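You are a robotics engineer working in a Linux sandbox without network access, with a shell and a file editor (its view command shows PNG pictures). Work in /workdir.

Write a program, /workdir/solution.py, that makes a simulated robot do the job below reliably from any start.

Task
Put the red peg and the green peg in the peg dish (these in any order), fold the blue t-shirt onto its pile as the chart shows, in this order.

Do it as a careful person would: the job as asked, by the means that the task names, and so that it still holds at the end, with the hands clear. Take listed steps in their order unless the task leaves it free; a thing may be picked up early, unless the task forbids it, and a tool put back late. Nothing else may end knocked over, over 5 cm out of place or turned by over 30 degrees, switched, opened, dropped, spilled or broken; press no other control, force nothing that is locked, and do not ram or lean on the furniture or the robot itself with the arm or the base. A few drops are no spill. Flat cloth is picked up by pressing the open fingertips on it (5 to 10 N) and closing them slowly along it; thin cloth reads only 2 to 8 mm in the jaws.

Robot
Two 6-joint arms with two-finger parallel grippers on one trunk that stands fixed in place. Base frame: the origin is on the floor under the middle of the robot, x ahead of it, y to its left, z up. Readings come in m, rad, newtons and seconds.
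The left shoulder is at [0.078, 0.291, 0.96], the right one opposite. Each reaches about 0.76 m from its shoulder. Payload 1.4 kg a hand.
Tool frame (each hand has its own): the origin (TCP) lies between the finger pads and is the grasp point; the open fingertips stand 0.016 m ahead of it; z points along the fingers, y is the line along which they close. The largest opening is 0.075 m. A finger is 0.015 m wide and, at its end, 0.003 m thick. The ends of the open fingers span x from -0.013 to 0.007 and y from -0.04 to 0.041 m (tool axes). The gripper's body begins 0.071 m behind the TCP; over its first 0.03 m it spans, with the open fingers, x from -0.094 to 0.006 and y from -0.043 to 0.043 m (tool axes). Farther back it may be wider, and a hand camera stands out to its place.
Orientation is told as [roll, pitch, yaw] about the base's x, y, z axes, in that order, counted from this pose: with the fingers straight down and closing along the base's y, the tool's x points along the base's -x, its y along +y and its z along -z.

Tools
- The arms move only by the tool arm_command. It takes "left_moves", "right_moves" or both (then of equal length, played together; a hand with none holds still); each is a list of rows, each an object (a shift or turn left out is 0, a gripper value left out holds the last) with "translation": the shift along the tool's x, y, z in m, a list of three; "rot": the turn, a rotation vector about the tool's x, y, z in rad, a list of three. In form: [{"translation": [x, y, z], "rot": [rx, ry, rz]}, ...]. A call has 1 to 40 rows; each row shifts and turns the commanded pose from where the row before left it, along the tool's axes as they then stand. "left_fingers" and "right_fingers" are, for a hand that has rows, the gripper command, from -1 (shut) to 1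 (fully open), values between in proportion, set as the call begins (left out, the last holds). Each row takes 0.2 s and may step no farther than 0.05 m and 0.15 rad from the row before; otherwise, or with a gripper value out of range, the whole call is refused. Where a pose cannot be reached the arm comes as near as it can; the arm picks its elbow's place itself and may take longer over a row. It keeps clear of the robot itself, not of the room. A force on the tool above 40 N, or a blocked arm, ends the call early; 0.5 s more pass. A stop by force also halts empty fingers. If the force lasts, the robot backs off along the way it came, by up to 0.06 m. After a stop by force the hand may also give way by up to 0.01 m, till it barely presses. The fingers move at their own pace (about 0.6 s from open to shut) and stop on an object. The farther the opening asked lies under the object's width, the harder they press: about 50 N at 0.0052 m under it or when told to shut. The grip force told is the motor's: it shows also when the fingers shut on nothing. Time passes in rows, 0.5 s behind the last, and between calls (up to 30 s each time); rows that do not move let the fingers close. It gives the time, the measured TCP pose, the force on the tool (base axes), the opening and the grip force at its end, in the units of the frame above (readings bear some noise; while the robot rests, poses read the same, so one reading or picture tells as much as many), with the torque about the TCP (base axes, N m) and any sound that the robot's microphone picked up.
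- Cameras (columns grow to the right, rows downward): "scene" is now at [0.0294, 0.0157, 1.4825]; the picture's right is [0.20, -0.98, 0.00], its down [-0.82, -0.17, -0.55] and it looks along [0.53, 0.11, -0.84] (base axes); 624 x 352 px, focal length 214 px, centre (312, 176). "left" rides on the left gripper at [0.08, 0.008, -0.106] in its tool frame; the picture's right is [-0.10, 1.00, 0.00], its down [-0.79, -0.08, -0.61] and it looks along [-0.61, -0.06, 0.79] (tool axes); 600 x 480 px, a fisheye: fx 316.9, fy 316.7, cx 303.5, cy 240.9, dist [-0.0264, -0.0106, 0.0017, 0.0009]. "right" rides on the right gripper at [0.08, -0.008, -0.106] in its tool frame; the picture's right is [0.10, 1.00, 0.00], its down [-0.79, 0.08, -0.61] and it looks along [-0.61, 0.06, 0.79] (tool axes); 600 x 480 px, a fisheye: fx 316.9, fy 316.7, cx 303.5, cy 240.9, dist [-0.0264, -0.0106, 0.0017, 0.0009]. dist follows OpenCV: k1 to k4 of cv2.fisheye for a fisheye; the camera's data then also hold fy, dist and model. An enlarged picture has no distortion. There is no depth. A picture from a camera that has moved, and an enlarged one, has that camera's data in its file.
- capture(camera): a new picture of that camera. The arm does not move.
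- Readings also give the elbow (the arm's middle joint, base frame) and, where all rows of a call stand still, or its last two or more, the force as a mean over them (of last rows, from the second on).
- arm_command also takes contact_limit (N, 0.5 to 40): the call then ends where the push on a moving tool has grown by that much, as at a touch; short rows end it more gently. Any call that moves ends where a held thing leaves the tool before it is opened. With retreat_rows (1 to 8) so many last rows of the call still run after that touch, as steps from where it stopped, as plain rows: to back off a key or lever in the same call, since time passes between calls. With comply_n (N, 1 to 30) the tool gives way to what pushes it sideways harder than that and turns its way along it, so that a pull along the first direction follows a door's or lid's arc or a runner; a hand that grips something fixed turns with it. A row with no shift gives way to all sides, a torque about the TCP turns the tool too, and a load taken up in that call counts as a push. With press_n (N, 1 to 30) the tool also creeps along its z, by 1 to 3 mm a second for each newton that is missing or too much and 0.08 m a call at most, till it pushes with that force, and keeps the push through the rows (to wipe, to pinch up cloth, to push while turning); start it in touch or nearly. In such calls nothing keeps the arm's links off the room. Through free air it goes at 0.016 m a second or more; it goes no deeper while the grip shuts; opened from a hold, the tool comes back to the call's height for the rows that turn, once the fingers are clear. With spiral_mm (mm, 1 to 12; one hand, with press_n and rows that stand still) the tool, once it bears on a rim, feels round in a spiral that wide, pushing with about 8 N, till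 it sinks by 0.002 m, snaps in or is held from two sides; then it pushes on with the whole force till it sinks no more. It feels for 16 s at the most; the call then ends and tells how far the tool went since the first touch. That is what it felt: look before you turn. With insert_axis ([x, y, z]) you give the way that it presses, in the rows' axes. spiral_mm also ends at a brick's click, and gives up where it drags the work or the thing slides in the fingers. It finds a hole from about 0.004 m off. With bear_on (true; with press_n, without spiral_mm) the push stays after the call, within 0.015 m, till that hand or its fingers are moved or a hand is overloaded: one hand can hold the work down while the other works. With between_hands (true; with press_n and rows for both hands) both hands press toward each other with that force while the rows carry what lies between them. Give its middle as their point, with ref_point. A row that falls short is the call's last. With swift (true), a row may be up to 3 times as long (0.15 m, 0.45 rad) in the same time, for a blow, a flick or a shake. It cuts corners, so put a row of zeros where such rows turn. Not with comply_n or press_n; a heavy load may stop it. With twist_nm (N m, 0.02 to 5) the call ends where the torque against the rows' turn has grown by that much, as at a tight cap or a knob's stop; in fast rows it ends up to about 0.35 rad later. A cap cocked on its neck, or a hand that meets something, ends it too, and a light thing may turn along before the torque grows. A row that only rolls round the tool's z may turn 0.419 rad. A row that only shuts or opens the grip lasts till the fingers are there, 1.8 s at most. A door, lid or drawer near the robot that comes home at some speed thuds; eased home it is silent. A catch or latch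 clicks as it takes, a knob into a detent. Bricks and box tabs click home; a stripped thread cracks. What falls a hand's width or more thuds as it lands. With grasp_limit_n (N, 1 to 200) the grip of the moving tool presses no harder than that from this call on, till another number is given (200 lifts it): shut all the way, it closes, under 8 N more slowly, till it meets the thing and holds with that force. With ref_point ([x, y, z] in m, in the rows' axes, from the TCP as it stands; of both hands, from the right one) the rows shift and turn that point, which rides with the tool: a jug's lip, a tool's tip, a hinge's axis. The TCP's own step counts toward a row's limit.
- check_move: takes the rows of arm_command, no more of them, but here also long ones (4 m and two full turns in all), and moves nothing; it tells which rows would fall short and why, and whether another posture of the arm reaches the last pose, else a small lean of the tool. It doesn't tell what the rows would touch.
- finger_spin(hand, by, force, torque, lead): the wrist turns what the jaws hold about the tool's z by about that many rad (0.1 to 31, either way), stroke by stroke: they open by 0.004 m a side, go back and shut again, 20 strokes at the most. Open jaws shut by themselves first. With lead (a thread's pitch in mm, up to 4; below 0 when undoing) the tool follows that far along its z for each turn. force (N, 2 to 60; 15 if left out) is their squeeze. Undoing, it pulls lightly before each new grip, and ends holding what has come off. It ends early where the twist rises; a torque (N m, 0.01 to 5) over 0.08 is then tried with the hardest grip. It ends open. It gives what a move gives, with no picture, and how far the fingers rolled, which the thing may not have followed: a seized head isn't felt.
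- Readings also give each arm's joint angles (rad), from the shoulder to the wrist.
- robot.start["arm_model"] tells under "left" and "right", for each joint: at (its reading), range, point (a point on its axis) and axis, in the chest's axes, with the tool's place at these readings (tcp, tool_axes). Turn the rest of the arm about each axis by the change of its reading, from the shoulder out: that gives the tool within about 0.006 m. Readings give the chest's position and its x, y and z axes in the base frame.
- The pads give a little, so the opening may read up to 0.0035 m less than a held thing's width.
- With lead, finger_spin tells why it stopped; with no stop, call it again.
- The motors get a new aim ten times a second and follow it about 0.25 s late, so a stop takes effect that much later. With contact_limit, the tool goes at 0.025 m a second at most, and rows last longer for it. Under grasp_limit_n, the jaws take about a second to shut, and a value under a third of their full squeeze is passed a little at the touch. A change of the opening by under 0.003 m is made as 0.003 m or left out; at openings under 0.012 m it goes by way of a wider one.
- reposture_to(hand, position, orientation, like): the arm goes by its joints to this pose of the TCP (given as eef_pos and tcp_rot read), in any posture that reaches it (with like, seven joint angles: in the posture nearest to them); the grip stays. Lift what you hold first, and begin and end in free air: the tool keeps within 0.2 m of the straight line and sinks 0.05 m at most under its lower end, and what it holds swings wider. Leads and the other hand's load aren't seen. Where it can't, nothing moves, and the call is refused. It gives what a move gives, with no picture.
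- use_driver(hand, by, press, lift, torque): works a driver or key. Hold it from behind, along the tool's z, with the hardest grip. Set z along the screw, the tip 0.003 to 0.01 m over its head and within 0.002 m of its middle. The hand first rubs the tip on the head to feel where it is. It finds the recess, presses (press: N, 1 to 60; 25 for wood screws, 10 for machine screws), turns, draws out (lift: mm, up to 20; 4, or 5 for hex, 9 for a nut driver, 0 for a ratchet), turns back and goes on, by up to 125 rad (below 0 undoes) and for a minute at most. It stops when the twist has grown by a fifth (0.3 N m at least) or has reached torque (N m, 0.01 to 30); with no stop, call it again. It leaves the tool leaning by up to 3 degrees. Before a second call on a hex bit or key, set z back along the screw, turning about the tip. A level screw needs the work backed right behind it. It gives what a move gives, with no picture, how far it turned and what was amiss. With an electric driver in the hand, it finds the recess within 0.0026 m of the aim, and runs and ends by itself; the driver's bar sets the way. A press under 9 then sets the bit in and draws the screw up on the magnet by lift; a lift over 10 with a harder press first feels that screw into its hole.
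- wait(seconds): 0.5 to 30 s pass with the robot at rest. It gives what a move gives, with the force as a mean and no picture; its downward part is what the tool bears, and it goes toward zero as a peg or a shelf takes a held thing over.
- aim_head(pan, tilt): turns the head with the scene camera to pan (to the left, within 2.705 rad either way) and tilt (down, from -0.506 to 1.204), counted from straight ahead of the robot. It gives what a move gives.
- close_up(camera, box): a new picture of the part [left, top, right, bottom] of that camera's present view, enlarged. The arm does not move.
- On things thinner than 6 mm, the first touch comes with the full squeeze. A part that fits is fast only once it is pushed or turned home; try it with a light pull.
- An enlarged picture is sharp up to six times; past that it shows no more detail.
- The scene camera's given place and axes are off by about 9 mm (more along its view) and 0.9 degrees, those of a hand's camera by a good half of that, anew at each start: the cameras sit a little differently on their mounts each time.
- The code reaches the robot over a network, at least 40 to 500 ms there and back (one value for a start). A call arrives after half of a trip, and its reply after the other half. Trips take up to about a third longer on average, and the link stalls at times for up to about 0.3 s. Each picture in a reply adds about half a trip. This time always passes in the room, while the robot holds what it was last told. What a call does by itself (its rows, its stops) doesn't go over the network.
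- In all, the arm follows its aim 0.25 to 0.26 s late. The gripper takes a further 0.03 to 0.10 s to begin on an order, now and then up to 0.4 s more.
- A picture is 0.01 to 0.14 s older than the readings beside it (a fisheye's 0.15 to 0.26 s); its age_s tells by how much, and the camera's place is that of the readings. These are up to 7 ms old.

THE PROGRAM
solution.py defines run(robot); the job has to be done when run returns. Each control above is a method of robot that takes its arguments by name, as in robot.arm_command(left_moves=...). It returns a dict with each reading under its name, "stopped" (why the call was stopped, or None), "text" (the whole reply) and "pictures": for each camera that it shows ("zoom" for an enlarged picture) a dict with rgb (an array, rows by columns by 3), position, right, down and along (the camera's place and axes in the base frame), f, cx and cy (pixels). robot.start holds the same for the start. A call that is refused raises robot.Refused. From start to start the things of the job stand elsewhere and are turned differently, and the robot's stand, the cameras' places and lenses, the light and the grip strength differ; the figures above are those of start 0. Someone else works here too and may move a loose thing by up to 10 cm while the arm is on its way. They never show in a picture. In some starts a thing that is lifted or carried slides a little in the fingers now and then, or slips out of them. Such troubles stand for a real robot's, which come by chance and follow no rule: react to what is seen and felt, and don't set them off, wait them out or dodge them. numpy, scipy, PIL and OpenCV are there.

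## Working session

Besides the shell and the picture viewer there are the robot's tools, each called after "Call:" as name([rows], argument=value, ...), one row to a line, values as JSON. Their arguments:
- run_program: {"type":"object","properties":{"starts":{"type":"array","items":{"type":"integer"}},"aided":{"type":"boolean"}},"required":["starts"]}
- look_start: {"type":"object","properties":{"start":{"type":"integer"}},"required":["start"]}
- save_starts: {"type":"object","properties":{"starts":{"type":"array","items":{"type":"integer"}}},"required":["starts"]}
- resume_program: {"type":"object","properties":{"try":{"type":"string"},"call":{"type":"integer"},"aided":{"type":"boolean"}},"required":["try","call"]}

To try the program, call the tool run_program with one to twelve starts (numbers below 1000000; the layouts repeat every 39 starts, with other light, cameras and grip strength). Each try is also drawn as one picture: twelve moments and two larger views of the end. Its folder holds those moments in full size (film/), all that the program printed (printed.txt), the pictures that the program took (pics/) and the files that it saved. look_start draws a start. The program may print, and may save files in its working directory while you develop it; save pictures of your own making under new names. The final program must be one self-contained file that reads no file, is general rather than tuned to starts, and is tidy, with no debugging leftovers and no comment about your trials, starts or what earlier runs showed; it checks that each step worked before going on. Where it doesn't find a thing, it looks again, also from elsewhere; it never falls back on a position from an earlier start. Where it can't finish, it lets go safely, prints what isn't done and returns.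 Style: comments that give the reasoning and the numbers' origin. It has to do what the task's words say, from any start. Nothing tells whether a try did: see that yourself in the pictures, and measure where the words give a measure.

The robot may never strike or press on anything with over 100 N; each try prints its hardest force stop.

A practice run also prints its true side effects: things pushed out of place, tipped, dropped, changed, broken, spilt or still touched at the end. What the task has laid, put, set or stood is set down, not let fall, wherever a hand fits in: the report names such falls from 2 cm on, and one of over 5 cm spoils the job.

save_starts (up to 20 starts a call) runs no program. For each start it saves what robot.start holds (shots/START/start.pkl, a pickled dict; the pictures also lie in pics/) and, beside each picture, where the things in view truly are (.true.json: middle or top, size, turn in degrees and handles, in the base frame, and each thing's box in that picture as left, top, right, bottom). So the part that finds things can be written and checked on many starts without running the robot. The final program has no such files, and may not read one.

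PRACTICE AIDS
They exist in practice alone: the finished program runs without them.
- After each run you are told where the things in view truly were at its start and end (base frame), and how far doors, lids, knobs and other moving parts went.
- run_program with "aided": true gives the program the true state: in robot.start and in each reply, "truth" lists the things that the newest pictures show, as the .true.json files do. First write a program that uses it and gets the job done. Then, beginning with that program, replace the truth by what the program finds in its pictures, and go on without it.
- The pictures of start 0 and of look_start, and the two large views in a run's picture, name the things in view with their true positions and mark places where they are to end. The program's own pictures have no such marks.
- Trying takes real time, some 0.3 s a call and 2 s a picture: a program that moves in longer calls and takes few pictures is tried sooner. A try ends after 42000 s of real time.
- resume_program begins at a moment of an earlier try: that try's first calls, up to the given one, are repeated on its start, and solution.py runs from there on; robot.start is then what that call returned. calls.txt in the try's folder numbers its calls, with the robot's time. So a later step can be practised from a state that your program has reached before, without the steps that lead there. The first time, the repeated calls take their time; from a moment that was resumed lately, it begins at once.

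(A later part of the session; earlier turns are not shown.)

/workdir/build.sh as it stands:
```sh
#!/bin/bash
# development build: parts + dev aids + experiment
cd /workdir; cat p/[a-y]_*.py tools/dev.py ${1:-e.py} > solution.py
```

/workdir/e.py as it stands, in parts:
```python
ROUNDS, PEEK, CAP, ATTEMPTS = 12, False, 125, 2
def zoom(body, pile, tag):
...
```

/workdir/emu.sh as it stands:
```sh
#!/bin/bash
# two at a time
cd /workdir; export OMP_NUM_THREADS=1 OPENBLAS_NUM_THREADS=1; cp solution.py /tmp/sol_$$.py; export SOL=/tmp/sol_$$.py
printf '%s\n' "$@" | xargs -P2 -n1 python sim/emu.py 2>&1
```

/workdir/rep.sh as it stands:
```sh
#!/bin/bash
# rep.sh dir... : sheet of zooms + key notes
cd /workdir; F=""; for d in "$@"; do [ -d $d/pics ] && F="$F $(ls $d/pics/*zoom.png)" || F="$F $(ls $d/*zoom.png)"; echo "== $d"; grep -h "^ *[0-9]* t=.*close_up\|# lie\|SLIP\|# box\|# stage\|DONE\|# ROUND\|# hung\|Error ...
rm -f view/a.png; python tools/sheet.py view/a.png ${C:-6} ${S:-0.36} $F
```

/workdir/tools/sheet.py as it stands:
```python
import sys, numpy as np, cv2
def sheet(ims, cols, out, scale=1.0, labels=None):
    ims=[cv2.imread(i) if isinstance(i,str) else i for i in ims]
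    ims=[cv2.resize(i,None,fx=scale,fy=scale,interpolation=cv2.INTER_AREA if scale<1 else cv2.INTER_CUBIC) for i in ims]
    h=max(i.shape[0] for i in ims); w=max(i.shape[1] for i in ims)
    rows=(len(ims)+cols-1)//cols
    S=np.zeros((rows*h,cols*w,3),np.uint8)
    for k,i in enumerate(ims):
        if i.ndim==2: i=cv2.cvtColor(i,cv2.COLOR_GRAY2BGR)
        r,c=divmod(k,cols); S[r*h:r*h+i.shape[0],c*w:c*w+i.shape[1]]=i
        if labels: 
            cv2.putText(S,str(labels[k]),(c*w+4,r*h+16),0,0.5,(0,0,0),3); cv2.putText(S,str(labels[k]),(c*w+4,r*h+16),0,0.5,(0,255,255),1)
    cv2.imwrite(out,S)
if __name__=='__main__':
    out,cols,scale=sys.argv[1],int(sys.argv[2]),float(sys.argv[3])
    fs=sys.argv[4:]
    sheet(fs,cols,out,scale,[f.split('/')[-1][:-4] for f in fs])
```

```bash
cd /workdir && sed -i 's/^ROUNDS, PEEK, CAP, ATTEMPTS = 12/ROUNDS, PEEK, CAP, ATTEMPTS = (3 if "EMU" in globals() else 12)/' e.py && ./build.sh && time TB=300 EMU="dict(kc=30,Lb=.009,yld=4)" ./emu.sh 2 5 8 9 10 13 24 30 | cut -c1-250 | grep -v "^ \|^$"
```

```text
Not done: the shirt onto its pile, since the shirt could not be spread out.
5 t=109 awake 44 calls 86 real 35 [(14.4, 'peg let go -1 mm up'), (32.1, 'peg let go -0 mm up')] pegs [26, 21]  # lag mm [ 6. -4. -1.] mrad [ -7. -17.   7.  14.   6.  -8.]
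Not done: the shirt onto its pile, since the shirt could not be spread out.
2 t=95 awake 44 calls 76 real 39 [(13.8, 'peg let go 1 mm up'), (36.8, 'peg let go -3 mm up'), (80.2, 'arms meet')] pegs [28, 16]  stage)
Trouble: the shirt could not be spread out
Not done: the shirt onto its pile, since the shirt could not be spread out.
8 t=129 awake 45 calls 101 real 46 [(15.8, 'peg let go -0 mm up'), (30.9, 'peg let go -2 mm up'), (50.3, 'peg let go 2 mm up'), (79.6, 'arms meet')] pegs [18, 25] # lag mm [ 6. -3. -1.] mrad [ -9. -12.   6.  14.   7. -11.]
Not done: the shirt onto its pile, since the shirt could not be spread out.
9 t=141 awake 44 calls 104 real 44 [(14.9, 'peg let go 0 mm up')] pegs [27, 17]  lag mm [ 6. -3. -1.] mrad [ -8. -12.   6.  15.   6. -10.]
102 t=None cpu 0.0 real 0 close_up camera=scene box=[325, 125, 481, 263]
Not done: the shirt onto its pile, since the shirt could not be spread out.
10 t=128 awake 45 calls 93 real 39 [(15.2, 'peg let go -1 mm up'), (33.1, 'peg let go 0 mm up')] pegs [27, 18]  # lag mm [-1. -2. -1.] mrad [ -5. -14.   7.  -5. -11.  11.]
Not done: the shirt onto its pile, since the shirt could not be spread out.
13 t=133 awake 43 calls 106 real 38 [(16.2, 'peg let go -0 mm up'), (34.3, 'peg let go 0 mm up'), (55.0, 'peg let go 2 mm up')] pegs [23, 21] # lag mm [ 6. -4. -0.] mrad [ -8. -12.   8.  18.   5. -13.]
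104 t=None cpu 0.0 real 0 close_up camera=scene box=[287, 139, 436, 274]
Not done: the shirt onto its pile, since the shirt could not be spread out.
24 t=154 awake 32 calls 102 real 37 [(17.0, 'peg let go -1 mm up'), (35.3, 'peg let go 1 mm up')] pegs [24, 17]    # lag mm [4. 5. 1.] mrad [ -9. -12.  11.  14.  -8. -11.]
100 t=None cpu 0.0 real 0 close_up camera=scene box=[304, 123, 429, 228]
Not done: the shirt onto its pile, since the shirt could not be spread out.
30 t=141 awake 42 calls 104 real 44 [(17.3, 'peg let go 0 mm up'), (38.3, 'peg let go -2 mm up')] pegs [21, 9]  # lag mm [ 3.  5. -1.] mrad [ -7. -12.   5.  17.  -8.  10.]
102 t=None cpu 0.0 real 0 close_up camera=scene box=[143, 138, 320, 304]
real	2m48.895s
user	5m17.253s
sys	0m4.295s
```

```bash
cd /workdir; grep -h "Error\|^Trouble\|SLIP\|ALL DONE" /tmp/emu/{2,5,8,9,10,13,24,30}/log.txt | sort | uniq -c; for n in 2 8; do grep -B3 -A3 "t=7[89]\.\|t=80\." /tmp/emu/$n/log.txt | grep -v "lag mm" | cut -c1-160 | head -24; done; sed -n 1,3p runs/025_start19/log.txt | cut -c1-200
```

```text
      8    # ALL DONE ['the shirt onto its pile']
      1    # SLIP the cloth is out of reach
      8 Trouble: the shirt could not be spread out
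   # shift [-0.034  0.02 ] misfit 0.0395
   # hover 0 [ 0.458 -0.002] closing 146.623 tilt 0.0
   # press fault 0.0015
 63 t=78.0 cpu 0.1 real 1 arm_command left_moves=7
      l p=[0.421 0.02  0.756] F=[-1.0, -1.2, 6.7] w=0.04
 64 t=79.3 cpu 0.0 real 1 arm_command left_moves=3 left_fingers=-1.0
      l p=[0.421 0.02  0.756] F=[-0.7, -1.1, 6.3] w=0.0032
   # lead fault 0.0025
   # TRUE seen {'own_corners': [[0.405, 0.192, 0.904], [0.44, 0.162, 0.799], [0.252, 0.035, 0.79], [0.308, 0.139, 0.744]], 'neck': [0.411, 0.137, 0.744], 'lies_
   # ROUND [np.int64(1)] area 0.0428
   # transit fault 0.0
 65 t=80.4 cpu 0.1 real 2 arm_command right_moves=10 right_fingers=0.07 swift=True
      r p=[0.277 0.064 0.826] F=[2.6, -1.4, -1.9] w=0.04
 66 t=None cpu 0.0 real 0 capture camera=right
  1 t=None cpu 0.0 real 2 capture camera=left
  2 t=None cpu 0.0 real 3 capture camera=right
   # mount 0 [ 2.971 -4.229  1.617]
```

Call:
resume_program(try="012_start19", call=115, aided=true)

```text
start 19: the program ran to its end; ended at 307 s after 122 calls; force stops 0; side effects: gw tee pile was pushed out of place; picture: runs/027_start19/film.png
truly, at the start (base frame, m): peg middle [0.386, 0.204, 0.748], turned 125.0 degrees; peg dish top [0.48, 0.33, 0.744], turned -90.0 degrees; peg middle [0.357, -0.207, 0.748], turned -14.0 degrees; blue t-shirt middle [0.456, 0.001, 0.766], its own corners (two of the hem, then the upper outer ends) [[0.471, -0.011, 0.741], [0.458, 0.055, 0.741], [0.45, 0.096, 0.745], [0.494, -0.09, 0.741]], the middle of its top edge [0.495, 0.11, 0.741], 24% lying open; folded blue t-shirt middle [0.475, -0.41, 0.771], turned -120.0 degrees; folded blue t-shirt middle [0.479, -0.418, 0.75], turned -122.0 degrees; peg dish middle [0.48, 0.33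, 0.755], turned -90.0 degrees
truly, at the end (base frame, m): peg middle [0.481, 0.352, 0.752], turned -178.0 degrees; peg middle [0.471, 0.309, 0.752], turned 3.0 degrees; blue t-shirt middle [0.399, -0.072, 0.752], its own corners (two of the hem, then the upper outer ends) [[0.36, -0.177, 0.752], [0.477, -0.167, 0.756], [0.379, -0.089, 0.76], [0.454, -0.098, 0.746]], the middle of its top edge [0.392, -0.183, 0.742], 29% lying open; folding chart middle [0.828, -0.042, 0.873], turned -106.0 degrees; folded blue t-shirt middle [0.399, -0.308, 0.771], turned -95.0 degrees; folded blue t-shirt middle [0.409, -0.321, 0.75], turned -97.0 degrees; peg dish middle [0.48, 0.33, 0.755], turned -90.0 degrees
```

Call:
run_program(starts=[2,5,8,9,10,13,24,30], aided=true)

```text
start 2: the program ran to its end; ended at 304 s after 220 calls; force stops 0; side effects: none; picture: runs/028_start2/film.png
truly, at the start (base frame, m): peg middle [0.312, 0.27, 0.748], turned -15.0 degrees; peg dish top [0.48, 0.43, 0.744], turned -90.0 degrees; peg middle [0.446, -0.081, 0.748], turned 12.0 degrees; blue t-shirt middle [0.461, 0.1, 0.766], its own corners (two of the hem, then the upper outer ends) [[0.479, 0.093, 0.741], [0.446, 0.151, 0.741], [0.424, 0.187, 0.745], [0.526, 0.025, 0.741]], the middle of its top edge [0.463, 0.215, 0.741], 24% lying open; folded blue t-shirt middle [0.463, -0.336, 0.771], turned -86.0 degrees; folded blue t-shirt middle [0.476, -0.341, 0.75], turned -88.0 degrees; peg dish middle [0.48, 0.43, 0.755], turned -90.0 degrees
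truly, at the end (base frame, m): peg middle [0.481, 0.411, 0.752], turned 5.0 degrees; peg dish top [0.48, 0.43, 0.744], turned -90.0 degrees; peg middle [0.476, 0.45, 0.752], turned -173.0 degrees; blue t-shirt middle [0.321, -0.093, 0.752], its own corners (two of the hem, then the upper outer ends) [[0.414, -0.01, 0.747], [0.341, 0.114, 0.765], [0.467, -0.049, 0.742], [0.294, -0.232, 0.767]], the middle of its top edge [0.337, -0.25, 0.742], 43% lying open; peg dish middle [0.48, 0.43, 0.755], turned -90.0 degrees; folded blue t-shirt middle [0.457, -0.336, 0.771], turned -82.0 degrees; folded blue t-shirt middle [0.471, -0.337, 0.75], turned -85.0 degrees
Not done: the shirt onto its pile, since the shirt could not be spread out.

start 5: the program ran to its end; ended at 298 s after 241 calls; force stops 0; side effects: none; picture: runs/028_start5/film.png
truly, at the start (base frame, m): peg middle [0.301, 0.33, 0.748], turned -173.0 degrees; peg dish top [0.48, 0.43, 0.744], turned -90.0 degrees; peg middle [0.287, -0.029, 0.748], turned -13.0 degrees; blue t-shirt middle [0.441, 0.107, 0.766], its own corners (two of the hem, then the upper outer ends) [[0.457, 0.097, 0.741], [0.435, 0.16, 0.741], [0.421, 0.2, 0.745], [0.491, 0.022, 0.741]], the middle of its top edge [0.463, 0.22, 0.741], 24% lying open; peg dish middle [0.48, 0.43, 0.755], turned -90.0 degrees; folded blue t-shirt middle [0.473, -0.338, 0.771], turned -71.0 degrees; folded blue t-shirt middle [0.486, -0.339, 0.75], turned -73.0 degrees
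truly, at the end (base frame, m): peg middle [0.476, 0.414, 0.752], turned 178.0 degrees; peg dish top [0.479, 0.433, 0.744], turned -90.0 degrees; peg middle [0.472, 0.465, 0.752], turned -1.0 degrees; blue t-shirt middle [0.397, -0.002, 0.757], its own corners (two of the hem, then the upper outer ends) [[0.39, -0.157, 0.762], [0.397, -0.131, 0.752], [0.45, 0.16, 0.742], [0.458, 0.042, 0.741]], the middle of its top edge [0.405, 0.133, 0.745], 30% lying open; peg dish middle [0.479, 0.433, 0.755], turned -90.0 degrees; folded blue t-shirt middle [0.494, -0.329, 0.771], turned -74.0 degrees; folded blue t-shirt middle [0.491, -0.328, 0.75], turned -73.0 degrees
Not done: the shirt onto its pile, since the shirt could not be spread out.

start 8: the program ran to its end; ended at 319 s after 246 calls; force stops 0; side effects: none; picture: runs/028_start8/film.png
truly, at the start (base frame, m): peg middle [0.364, 0.373, 0.748], turned -116.0 degrees; peg dish top [0.251, 0.532, 0.744], turned -97.0 degrees; peg middle [0.243, -0.265, 0.748], turned -115.0 degrees; blue t-shirt middle [0.454, 0.163, 0.766], its own corners (two of the hem, then the upper outer ends) [[0.472, 0.156, 0.741], [0.438, 0.214, 0.741], [0.416, 0.25, 0.745], [0.521, 0.09, 0.741]], the middle of its top edge [0.453, 0.278, 0.741], 24% lying open; folded blue t-shirt middle [0.417, -0.224, 0.771], turned -77.0 degrees; folded blue t-shirt middle [0.431, -0.223, 0.75], turned -80.0 degrees; peg dish middle [0.251, 0.532, 0.755], turned -97.0 degrees
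truly, at the end (base frame, m): peg middle [0.25, 0.504, 0.752], turned 174.0 degrees; peg dish top [0.251, 0.53, 0.744], turned -97.0 degrees; peg middle [0.252, 0.545, 0.752], turned -4.0 degrees; blue t-shirt middle [0.284, -0.033, 0.758], its own corners (two of the hem, then the upper outer ends) [[0.317, -0.124, 0.762], [0.303, -0.126, 0.741], [0.397, 0.137, 0.741], [0.275, -0.092, 0.741]], the middle of its top edge [0.289, 0.105, 0.742], 26% lying open; peg dish middle [0.251, 0.53, 0.755], turned -97.0 degrees; folded blue t-shirt middle [0.411, -0.233, 0.771], turned -70.0 degrees
Not done: the shirt onto its pile, since the shirt could not be spread out.

start 9: the program ran to its end; ended at 338 s after 249 calls; force stops 0; side effects: none; picture: runs/028_start9/film.png
truly, at the start (base frame, m): peg middle [0.314, 0.537, 0.748], turned -128.0 degrees; peg dish top [0.379, 0.348, 0.744], turned 86.0 degrees; peg middle [0.35, -0.03, 0.748], turned -160.0 degrees; blue t-shirt middle [0.488, 0.106, 0.766], its own corners (two of the hem, then the upper outer ends) [[0.506, 0.1, 0.741], [0.469, 0.156, 0.741], [0.446, 0.191, 0.745], [0.557, 0.036, 0.741]], the middle of its top edge [0.482, 0.221, 0.741], 24% lying open; folded blue t-shirt middle [0.456, -0.29, 0.771], turned -117.0 degrees; peg dish middle [0.379, 0.348, 0.755], turned 86.0 degrees; folded blue t-shirt middle [0.46, -0.297, 0.75], turned -119.0 degrees
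truly, at the end (base frame, m): peg middle [0.375, 0.324, 0.752], turned 177.0 degrees; peg dish top [0.379, 0.348, 0.744], turned 86.0 degrees; peg middle [0.373, 0.37, 0.752], turned 180.0 degrees; blue t-shirt middle [0.355, -0.048, 0.755], its own corners (two of the hem, then the upper outer ends) [[0.37, -0.114, 0.742], [0.331, -0.124, 0.787], [0.372, 0.103, 0.752], [0.507, -0.084, 0.741]], the middle of its top edge [0.341, 0.118, 0.742], 33% lying open; peg dish middle [0.379, 0.348, 0.755], turned 86.0 degrees
Not done: the shirt onto its pile, since the shirt could not be spread out.

start 10: the program ran to its end; ended at 299 s after 231 calls; force stops 0; side effects: none; picture: runs/028_start10/film.png
truly, at the start (base frame, m): peg middle [0.483, 0.577, 0.748], turned 18.0 degrees; peg dish top [0.335, 0.435, 0.744], turned 71.0 degrees; peg middle [0.391, -0.005, 0.748], turned -108.0 degrees; blue t-shirt middle [0.489, 0.158, 0.766], its own corners (two of the hem, then the upper outer ends) [[0.508, 0.157, 0.741], [0.458, 0.202, 0.741], [0.426, 0.229, 0.745], [0.574, 0.108, 0.741]], the middle of its top edge [0.454, 0.267, 0.741], 24% lying open; peg dish middle [0.335, 0.435, 0.755], turned 71.0 degrees; folded blue t-shirt middle [0.56, -0.242, 0.771], turned -66.0 degrees; folded blue t-shirt middle [0.572, -0.245, 0.75], turned -69.0 degrees
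truly, at the end (base frame, m): peg middle [0.329, 0.413, 0.752], turned -16.0 degrees; peg dish top [0.335, 0.436, 0.744], turned 71.0 degrees; peg middle [0.347, 0.454, 0.752], turned -14.0 degrees; blue t-shirt middle [0.316, 0.021, 0.752], its own corners (two of the hem, then the upper outer ends) [[0.249, 0.079, 0.746], [0.405, 0.171, 0.742], [0.522, -0.005, 0.741], [0.302, -0.081, 0.748]], the middle of its top edge [0.314, -0.156, 0.742], 51% lying open; peg dish middle [0.335, 0.436, 0.755], turned 71.0 degrees
Not done: the shirt onto its pile, since the shirt could not be spread out.

start 13: the program ran to its end; ended at 327 s after 262 calls; force stops 0; side effects: none; picture: runs/028_start13/film.png
truly, at the start (base frame, m): peg middle [0.466, 0.294, 0.748], turned -33.0 degrees; peg dish top [0.367, 0.487, 0.744], turned 115.0 degrees; peg middle [0.325, -0.423, 0.748], turned 147.0 degrees; blue t-shirt middle [0.489, 0.043, 0.766], its own corners (two of the hem, then the upper outer ends) [[0.507, 0.043, 0.741], [0.455, 0.084, 0.741], [0.422, 0.11, 0.745], [0.577, -0.002, 0.741]], the middle of its top edge [0.446, 0.15, 0.741], 24% lying open; folded blue t-shirt middle [0.434, -0.189, 0.771], turned -89.0 degrees; folded blue t-shirt middle [0.444, -0.197, 0.75], turned -92.0 degrees; peg dish middle [0.367, 0.487, 0.755], turned 115.0 degrees
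truly, at the end (base frame, m): peg middle [0.357, 0.503, 0.752], turned 22.0 degrees; peg dish top [0.368, 0.483, 0.744], turned 115.0 degrees; peg middle [0.372, 0.462, 0.752], turned -155.0 degrees; blue t-shirt middle [0.327, 0.031, 0.756], its own corners (two of the hem, then the upper outer ends) [[0.335, 0.168, 0.749], [0.333, 0.14, 0.742], [0.419, -0.066, 0.741], [0.411, 0.118, 0.748]], the middle of its top edge [0.345, -0.109, 0.748], 29% lying open; peg dish middle [0.368, 0.483, 0.755], turned 115.0 degrees
Not done: the shirt onto its pile, since the shirt could not be spread out.

start 24: the program ran to its end; ended at 187 s after 109 calls; force stops 0; side effects: gw tee on the floor; picture: runs/028_start24/film.png
truly, at the start (base frame, m): peg middle [0.464, 0.415, 0.748], turned 28.0 degrees; peg dish top [0.53, 0.53, 0.744], turned -90.0 degrees; peg middle [0.356, 0.13, 0.748], turned -98.0 degrees; blue t-shirt middle [0.56, 0.167, 0.766], its own corners (two of the hem, then the upper outer ends) [[0.575, 0.155, 0.741], [0.563, 0.221, 0.741], [0.554, 0.262, 0.745], [0.597, 0.076, 0.741]], the middle of its top edge [0.599, 0.276, 0.741], 24% lying open; peg dish middle [0.53, 0.53, 0.755], turned -90.0 degrees; folded blue t-shirt middle [0.559, -0.23, 0.771], turned -108.0 degrees
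truly, at the end (base frame, m): peg middle [0.531, 0.507, 0.752], turned 2.0 degrees; peg dish top [0.53, 0.53, 0.744], turned -90.0 degrees; peg middle [0.528, 0.549, 0.752], turned 12.0 degrees; blue t-shirt middle [0.32, 0.0, 0.014], its own corners (two of the hem, then the upper outer ends) [[0.41, -0.119, 0.002], [0.322, -0.223, 0.004], [0.211, 0.001, 0.061], [0.359, 0.072, 0.038]], the middle of its top edge [0.278, 0.166, 0.002], 43% lying open
Not done: the shirt onto its pile, since the shirt is not in sight.

start 30: the program ran to its end; ended at 148 s after 117 calls; force stops 0; side effects: gw tee on the floor; picture: runs/028_start30/film.png
truly, at the start (base frame, m): peg middle [0.35, 0.026, 0.748], turned 12.0 degrees; peg dish top [0.415, 0.263, 0.744], turned -99.0 degrees; peg middle [0.384, -0.15, 0.748], turned 47.0 degrees; blue t-shirt middle [0.513, -0.035, 0.766], its own corners (two of the hem, then the upper outer ends) [[0.531, -0.042, 0.741], [0.497, 0.016, 0.741], [0.475, 0.052, 0.745], [0.579, -0.109, 0.741]], the middle of its top edge [0.513, 0.08, 0.741], 24% lying open; peg dish middle [0.415, 0.263, 0.755], turned -99.0 degrees; folded blue t-shirt middle [0.533, -0.399, 0.771], turned -90.0 degrees; folded blue t-shirt middle [0.543, -0.407, 0.75], turned -93.0 degrees
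truly, at the end (base frame, m): peg middle [0.41, 0.28, 0.752], turned -19.0 degrees; peg dish top [0.411, 0.262, 0.744], turned -102.0 degrees; peg middle [0.398, 0.245, 0.752], turned -14.0 degrees; blue t-shirt middle [0.273, 0.034, 0.033], its own corners (two of the hem, then the upper outer ends) [[0.3, 0.076, 0.002], [0.288, -0.001, 0.003], [0.238, -0.118, 0.001], [0.248, 0.031, 0.042]], the middle of its top edge [0.193, 0.043, 0.048], 19% lying open; peg dish middle [0.411, 0.262, 0.755], turned -102.0 degrees
Not done: the shirt onto its pile, since the shirt is not in sight.
```

```bash
cd /workdir; C=4 S=0.52 W=3500 ./rep.sh runs/027_start19; tail -30 runs/027_start19/log.txt | cut -c1-250; for n in 2 5 8 9 10 13 24 30; do grep -o "real [0-9]*" runs/028_start$n/log.txt | awk -v n=$n '{s+=$2} END {print n, s/60}'; done
```

```text
== runs/027_start19
  5|  6|  7|stage [0.38 0.  ] -0.0 cost 0.0243|  8|lie: misfit 0.0043 area 0.1127 flat True hem 0 turn -6.5031 straight 0.38 folds [0.113 0.096] neat True|hung 0.37 median 0.254 low quarter 0.25 sun 40 spread 0.3653| 16| 18| 22|lie: misfit 0.0044 area 0.1133 flat True hem 0 turn 0.5443 straight 0.38 folds [0.114 0.098] neat True| 23|lie: misfit 0.0044 area 0.1134 flat True hem 0 turn 0.5443 straight 0.38 folds [0.114 0.098] neat True| 32| 40|box [0.396 0.017] -88.8827 size 0.1902 0.4236 fill 0.9958 widths [0.191 0.195 0.189 0.185 0.183]| 49| 57|box [ 0.408 -0.083] -83.7261 size 0.2053 0.2043 fill 0.9956 widths [0.203 0.202 0.209 0.21  0.198]| 58|drag goal [ 0.402 -0.326] -7.8781 cost 0.1813 -> 0.0854| 66|drag goal [ 0.399 -0.313] -2.8648 cost 0.0916 -> 0.0693| 74|drag goal [ 0.398 -0.314] -0.7162 cost 0.0822 -> 0.069|SLIP the cloth is not in the fingers| 91|box [ 0.408 -0.081] -86.0179 size 0.2049 0.208 fill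 0.9947 widths [0.202 0.204 0.208 0.208 0.201]| 92|drag goal [ 0.398 -0.314] -0.7162 cost 0.082 -> 0.0679|SLIP the cloth is not in the fingers|      !! stopped (left hand): the arm was blocked (hand on the other arm); the commanded pose is now the measured one|      !! stopped in row 2 (left hand): the arm was blocked (arm near the other arm); the commanded pose is now the measured one|      !! stopped in row 3 (left hand): the arm was blocked (arm near the other arm); the commanded pose is now the measured one|    raise Trouble('the shirt is not folded')|<run_path>.Trouble: the shirt is not folded|

116 t=301.8 cpu 0.0 real 3 arm_command left_moves=10 right_moves=10 swift=True
      l p=[0.28  0.027 0.815] F=[0.0, -0.2, 0.0] w=0.04
      r p=[0.5   0.    0.851] F=[-1.0, -1.6, -0.2] w=0.04
      !! left hand out of reach, approached as far as the arm can: row 2 (row 2: the arm would meet the other arm; short by 0.046 m and 0.07 rad)
      !! right hand out of reach, approached as far as the arm can: row 2 (row 2: the arm would meet the other arm; short by 0.046 m and 0.209 rad)
      !! stopped in row 2 (left hand): the arm was blocked (arm near the other arm); the commanded pose is now the measured one
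117 t=302.7 cpu 0.0 real 2 reposture_to hand=left position=[0.2795, 0.0271, 0.8153] orientation=[0.253, -0.025, 0.551]
118 t=303.7 cpu 0.0 real 2 reposture_to hand=right position=[0.5, 0.0003, 0.8506] orientation=[0.255, -0.225, -0.511]
   # lag mm [-0. -0.  0.] [ 0. -0.  0.] mrad [-0.  2. -2.  2.  2.  1.] [ 1. -0.  1. -1. -0. -1.]
   # transit fault -0.0
119 t=304.9 cpu 0.0 real 3 arm_command left_moves=11 right_moves=11 swift=True
      l p=[0.278 0.026 0.819] F=[-1.3, 1.4, 0.4] w=0.04
      r p=[ 0.505 -0.003  0.859] F=[-1.0, -0.8, 1.9] w=0.04
      !! left hand out of reach, approached as far as the arm can: row 3 (row 3: the arm would meet the other arm; short by 0.044 m and 0.227 rad)
      !! right hand out of reach, approached as far as the arm can: row 3 (row 3: the arm would meet the other arm; short by 0.031 m and 0.157 rad)
      !! stopped in row 3 (left hand): the arm was blocked (arm near the other arm); the commanded pose is now the measured one
120 t=305.9 cpu 0.0 real 2 reposture_to hand=left position=[0.2784, 0.0265, 0.8188] orientation=[0.267, -0.07, 0.771]
121 t=306.8 cpu 0.0 real 3 reposture_to hand=right position=[0.5051, -0.003, 0.8591] orientation=[0.274, -0.201, -0.665]
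   # lag mm [-0. -0.  0.] [ 0. -0.  0.] mrad [-1.  0.  0. -1.  0. -2.] [ 1.  2. -2.  2.  1. -1.]
   # Traceback (most recent call last):
  File "solution.py", line 1752, in run
    try: main(Spy(robot))
         ~~~~^^^^^^^^^^^^
  File "solution.py", line 1796, in main
    fold_shirt(body, stage); slabs(body); _restore2(stage); note('ALL DONE')
    ~~~~~~~~~~^^^^^^^^^^^^^
  File "solution.py", line 1696, in fold_shirt
    raise Trouble('the shirt is not folded')
<run_path>.Trouble: the shirt is not folded

2 106.333
5 103.4
8 108.267
9 103.133
10 103.05
13 107.817
24 62.6333
30 50.6833
```

View /workdir/view/a.png

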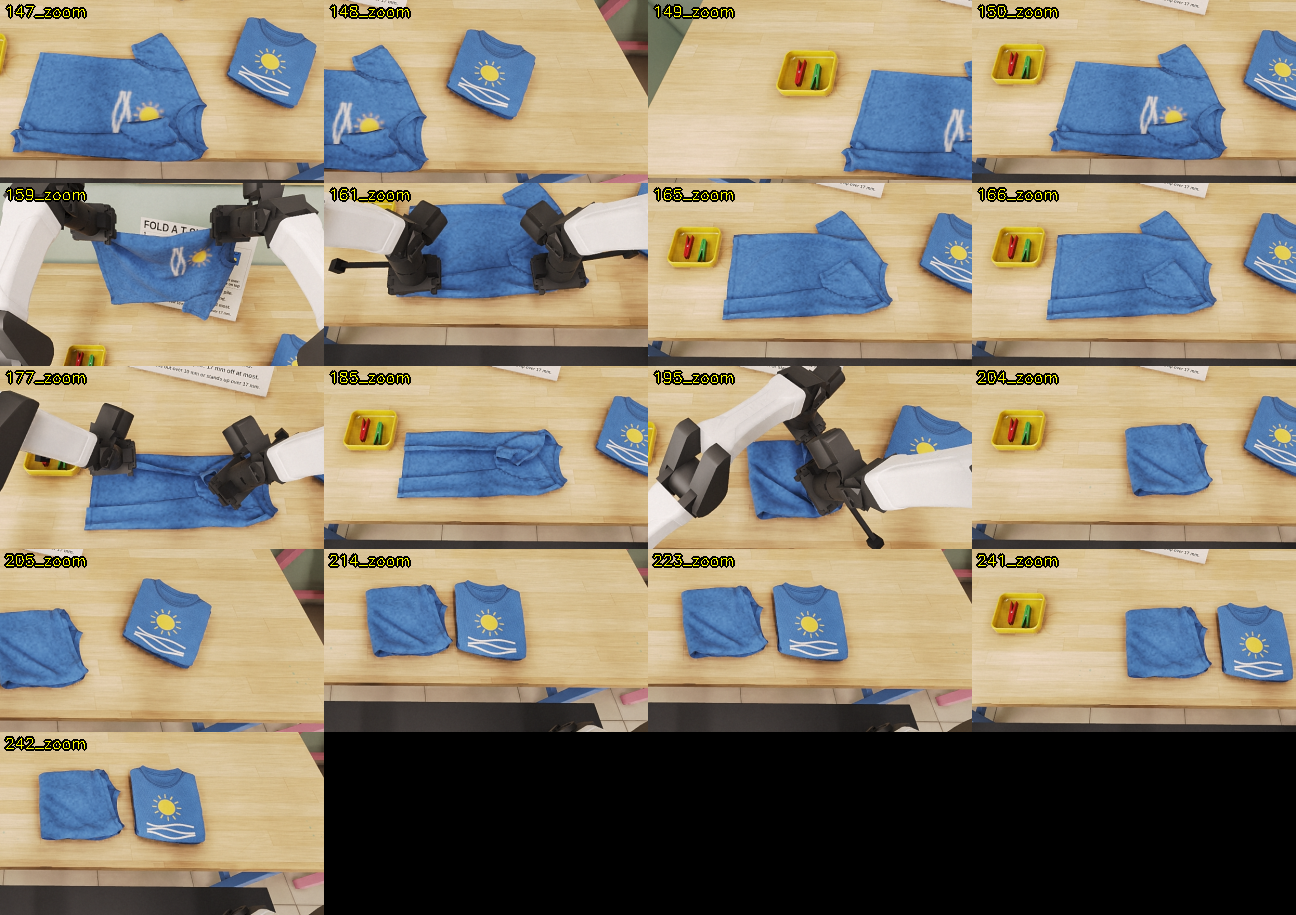

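```bash
cd /workdir; ls; ls p; wc -l p/*; cat rep.sh; ls runs | tail -20
```

```text
build.sh
e.py
e1.py
e2.py
e3.py
e4.py
e5.py
emu.sh
old
p
pics
rep.sh
runs
shots
sim
solution.py
src
start0
tools
view
a_head.py
b_kin.py
c_plan.py
d_see.py
e_arms.py
f_pegs.py
f_push.py
g_cloth.py
h_spread.py
i_fold.py
j_run.py
   61 p/a_head.py
  101 p/b_kin.py
  191 p/c_plan.py
  230 p/d_see.py
  191 p/e_arms.py
  149 p/f_pegs.py
  213 p/f_push.py
  152 p/g_cloth.py
  254 p/h_spread.py
  156 p/i_fold.py
   24 p/j_run.py
 1722 total
#!/bin/bash
# rep.sh dir... : sheet of zooms + key notes
cd /workdir; F=""; for d in "$@"; do [ -d $d/pics ] && F="$F $(ls $d/pics/*zoom.png)" || F="$F $(ls $d/*zoom.png)"; echo "== $d"; grep -h "^ *[0-9]* t=.*close_up\|# lie\|SLIP\|# box\|# stage\|DONE\|# ROUND\|# hung\|Error\|Trouble\|# drag goal\|# push\|!! .*[Ss]top" $d/log.txt | grep -v "note(" | sed 's/   # //; s/ t=None.*//' | tr '\n' '|' | cut -c1-${W:-2500}; echo; done
rm -f view/a.png; python tools/sheet.py view/a.png ${C:-6} ${S:-0.36} $F
022_start19
022_start28
022_start4
022_start6
022_start7
023_start19
024_start19
025_start19
026_start19
026_start20
026_start21
027_start19
028_start10
028_start13
028_start2
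028_start24
028_start30
028_start5
028_start8
028_start9
```

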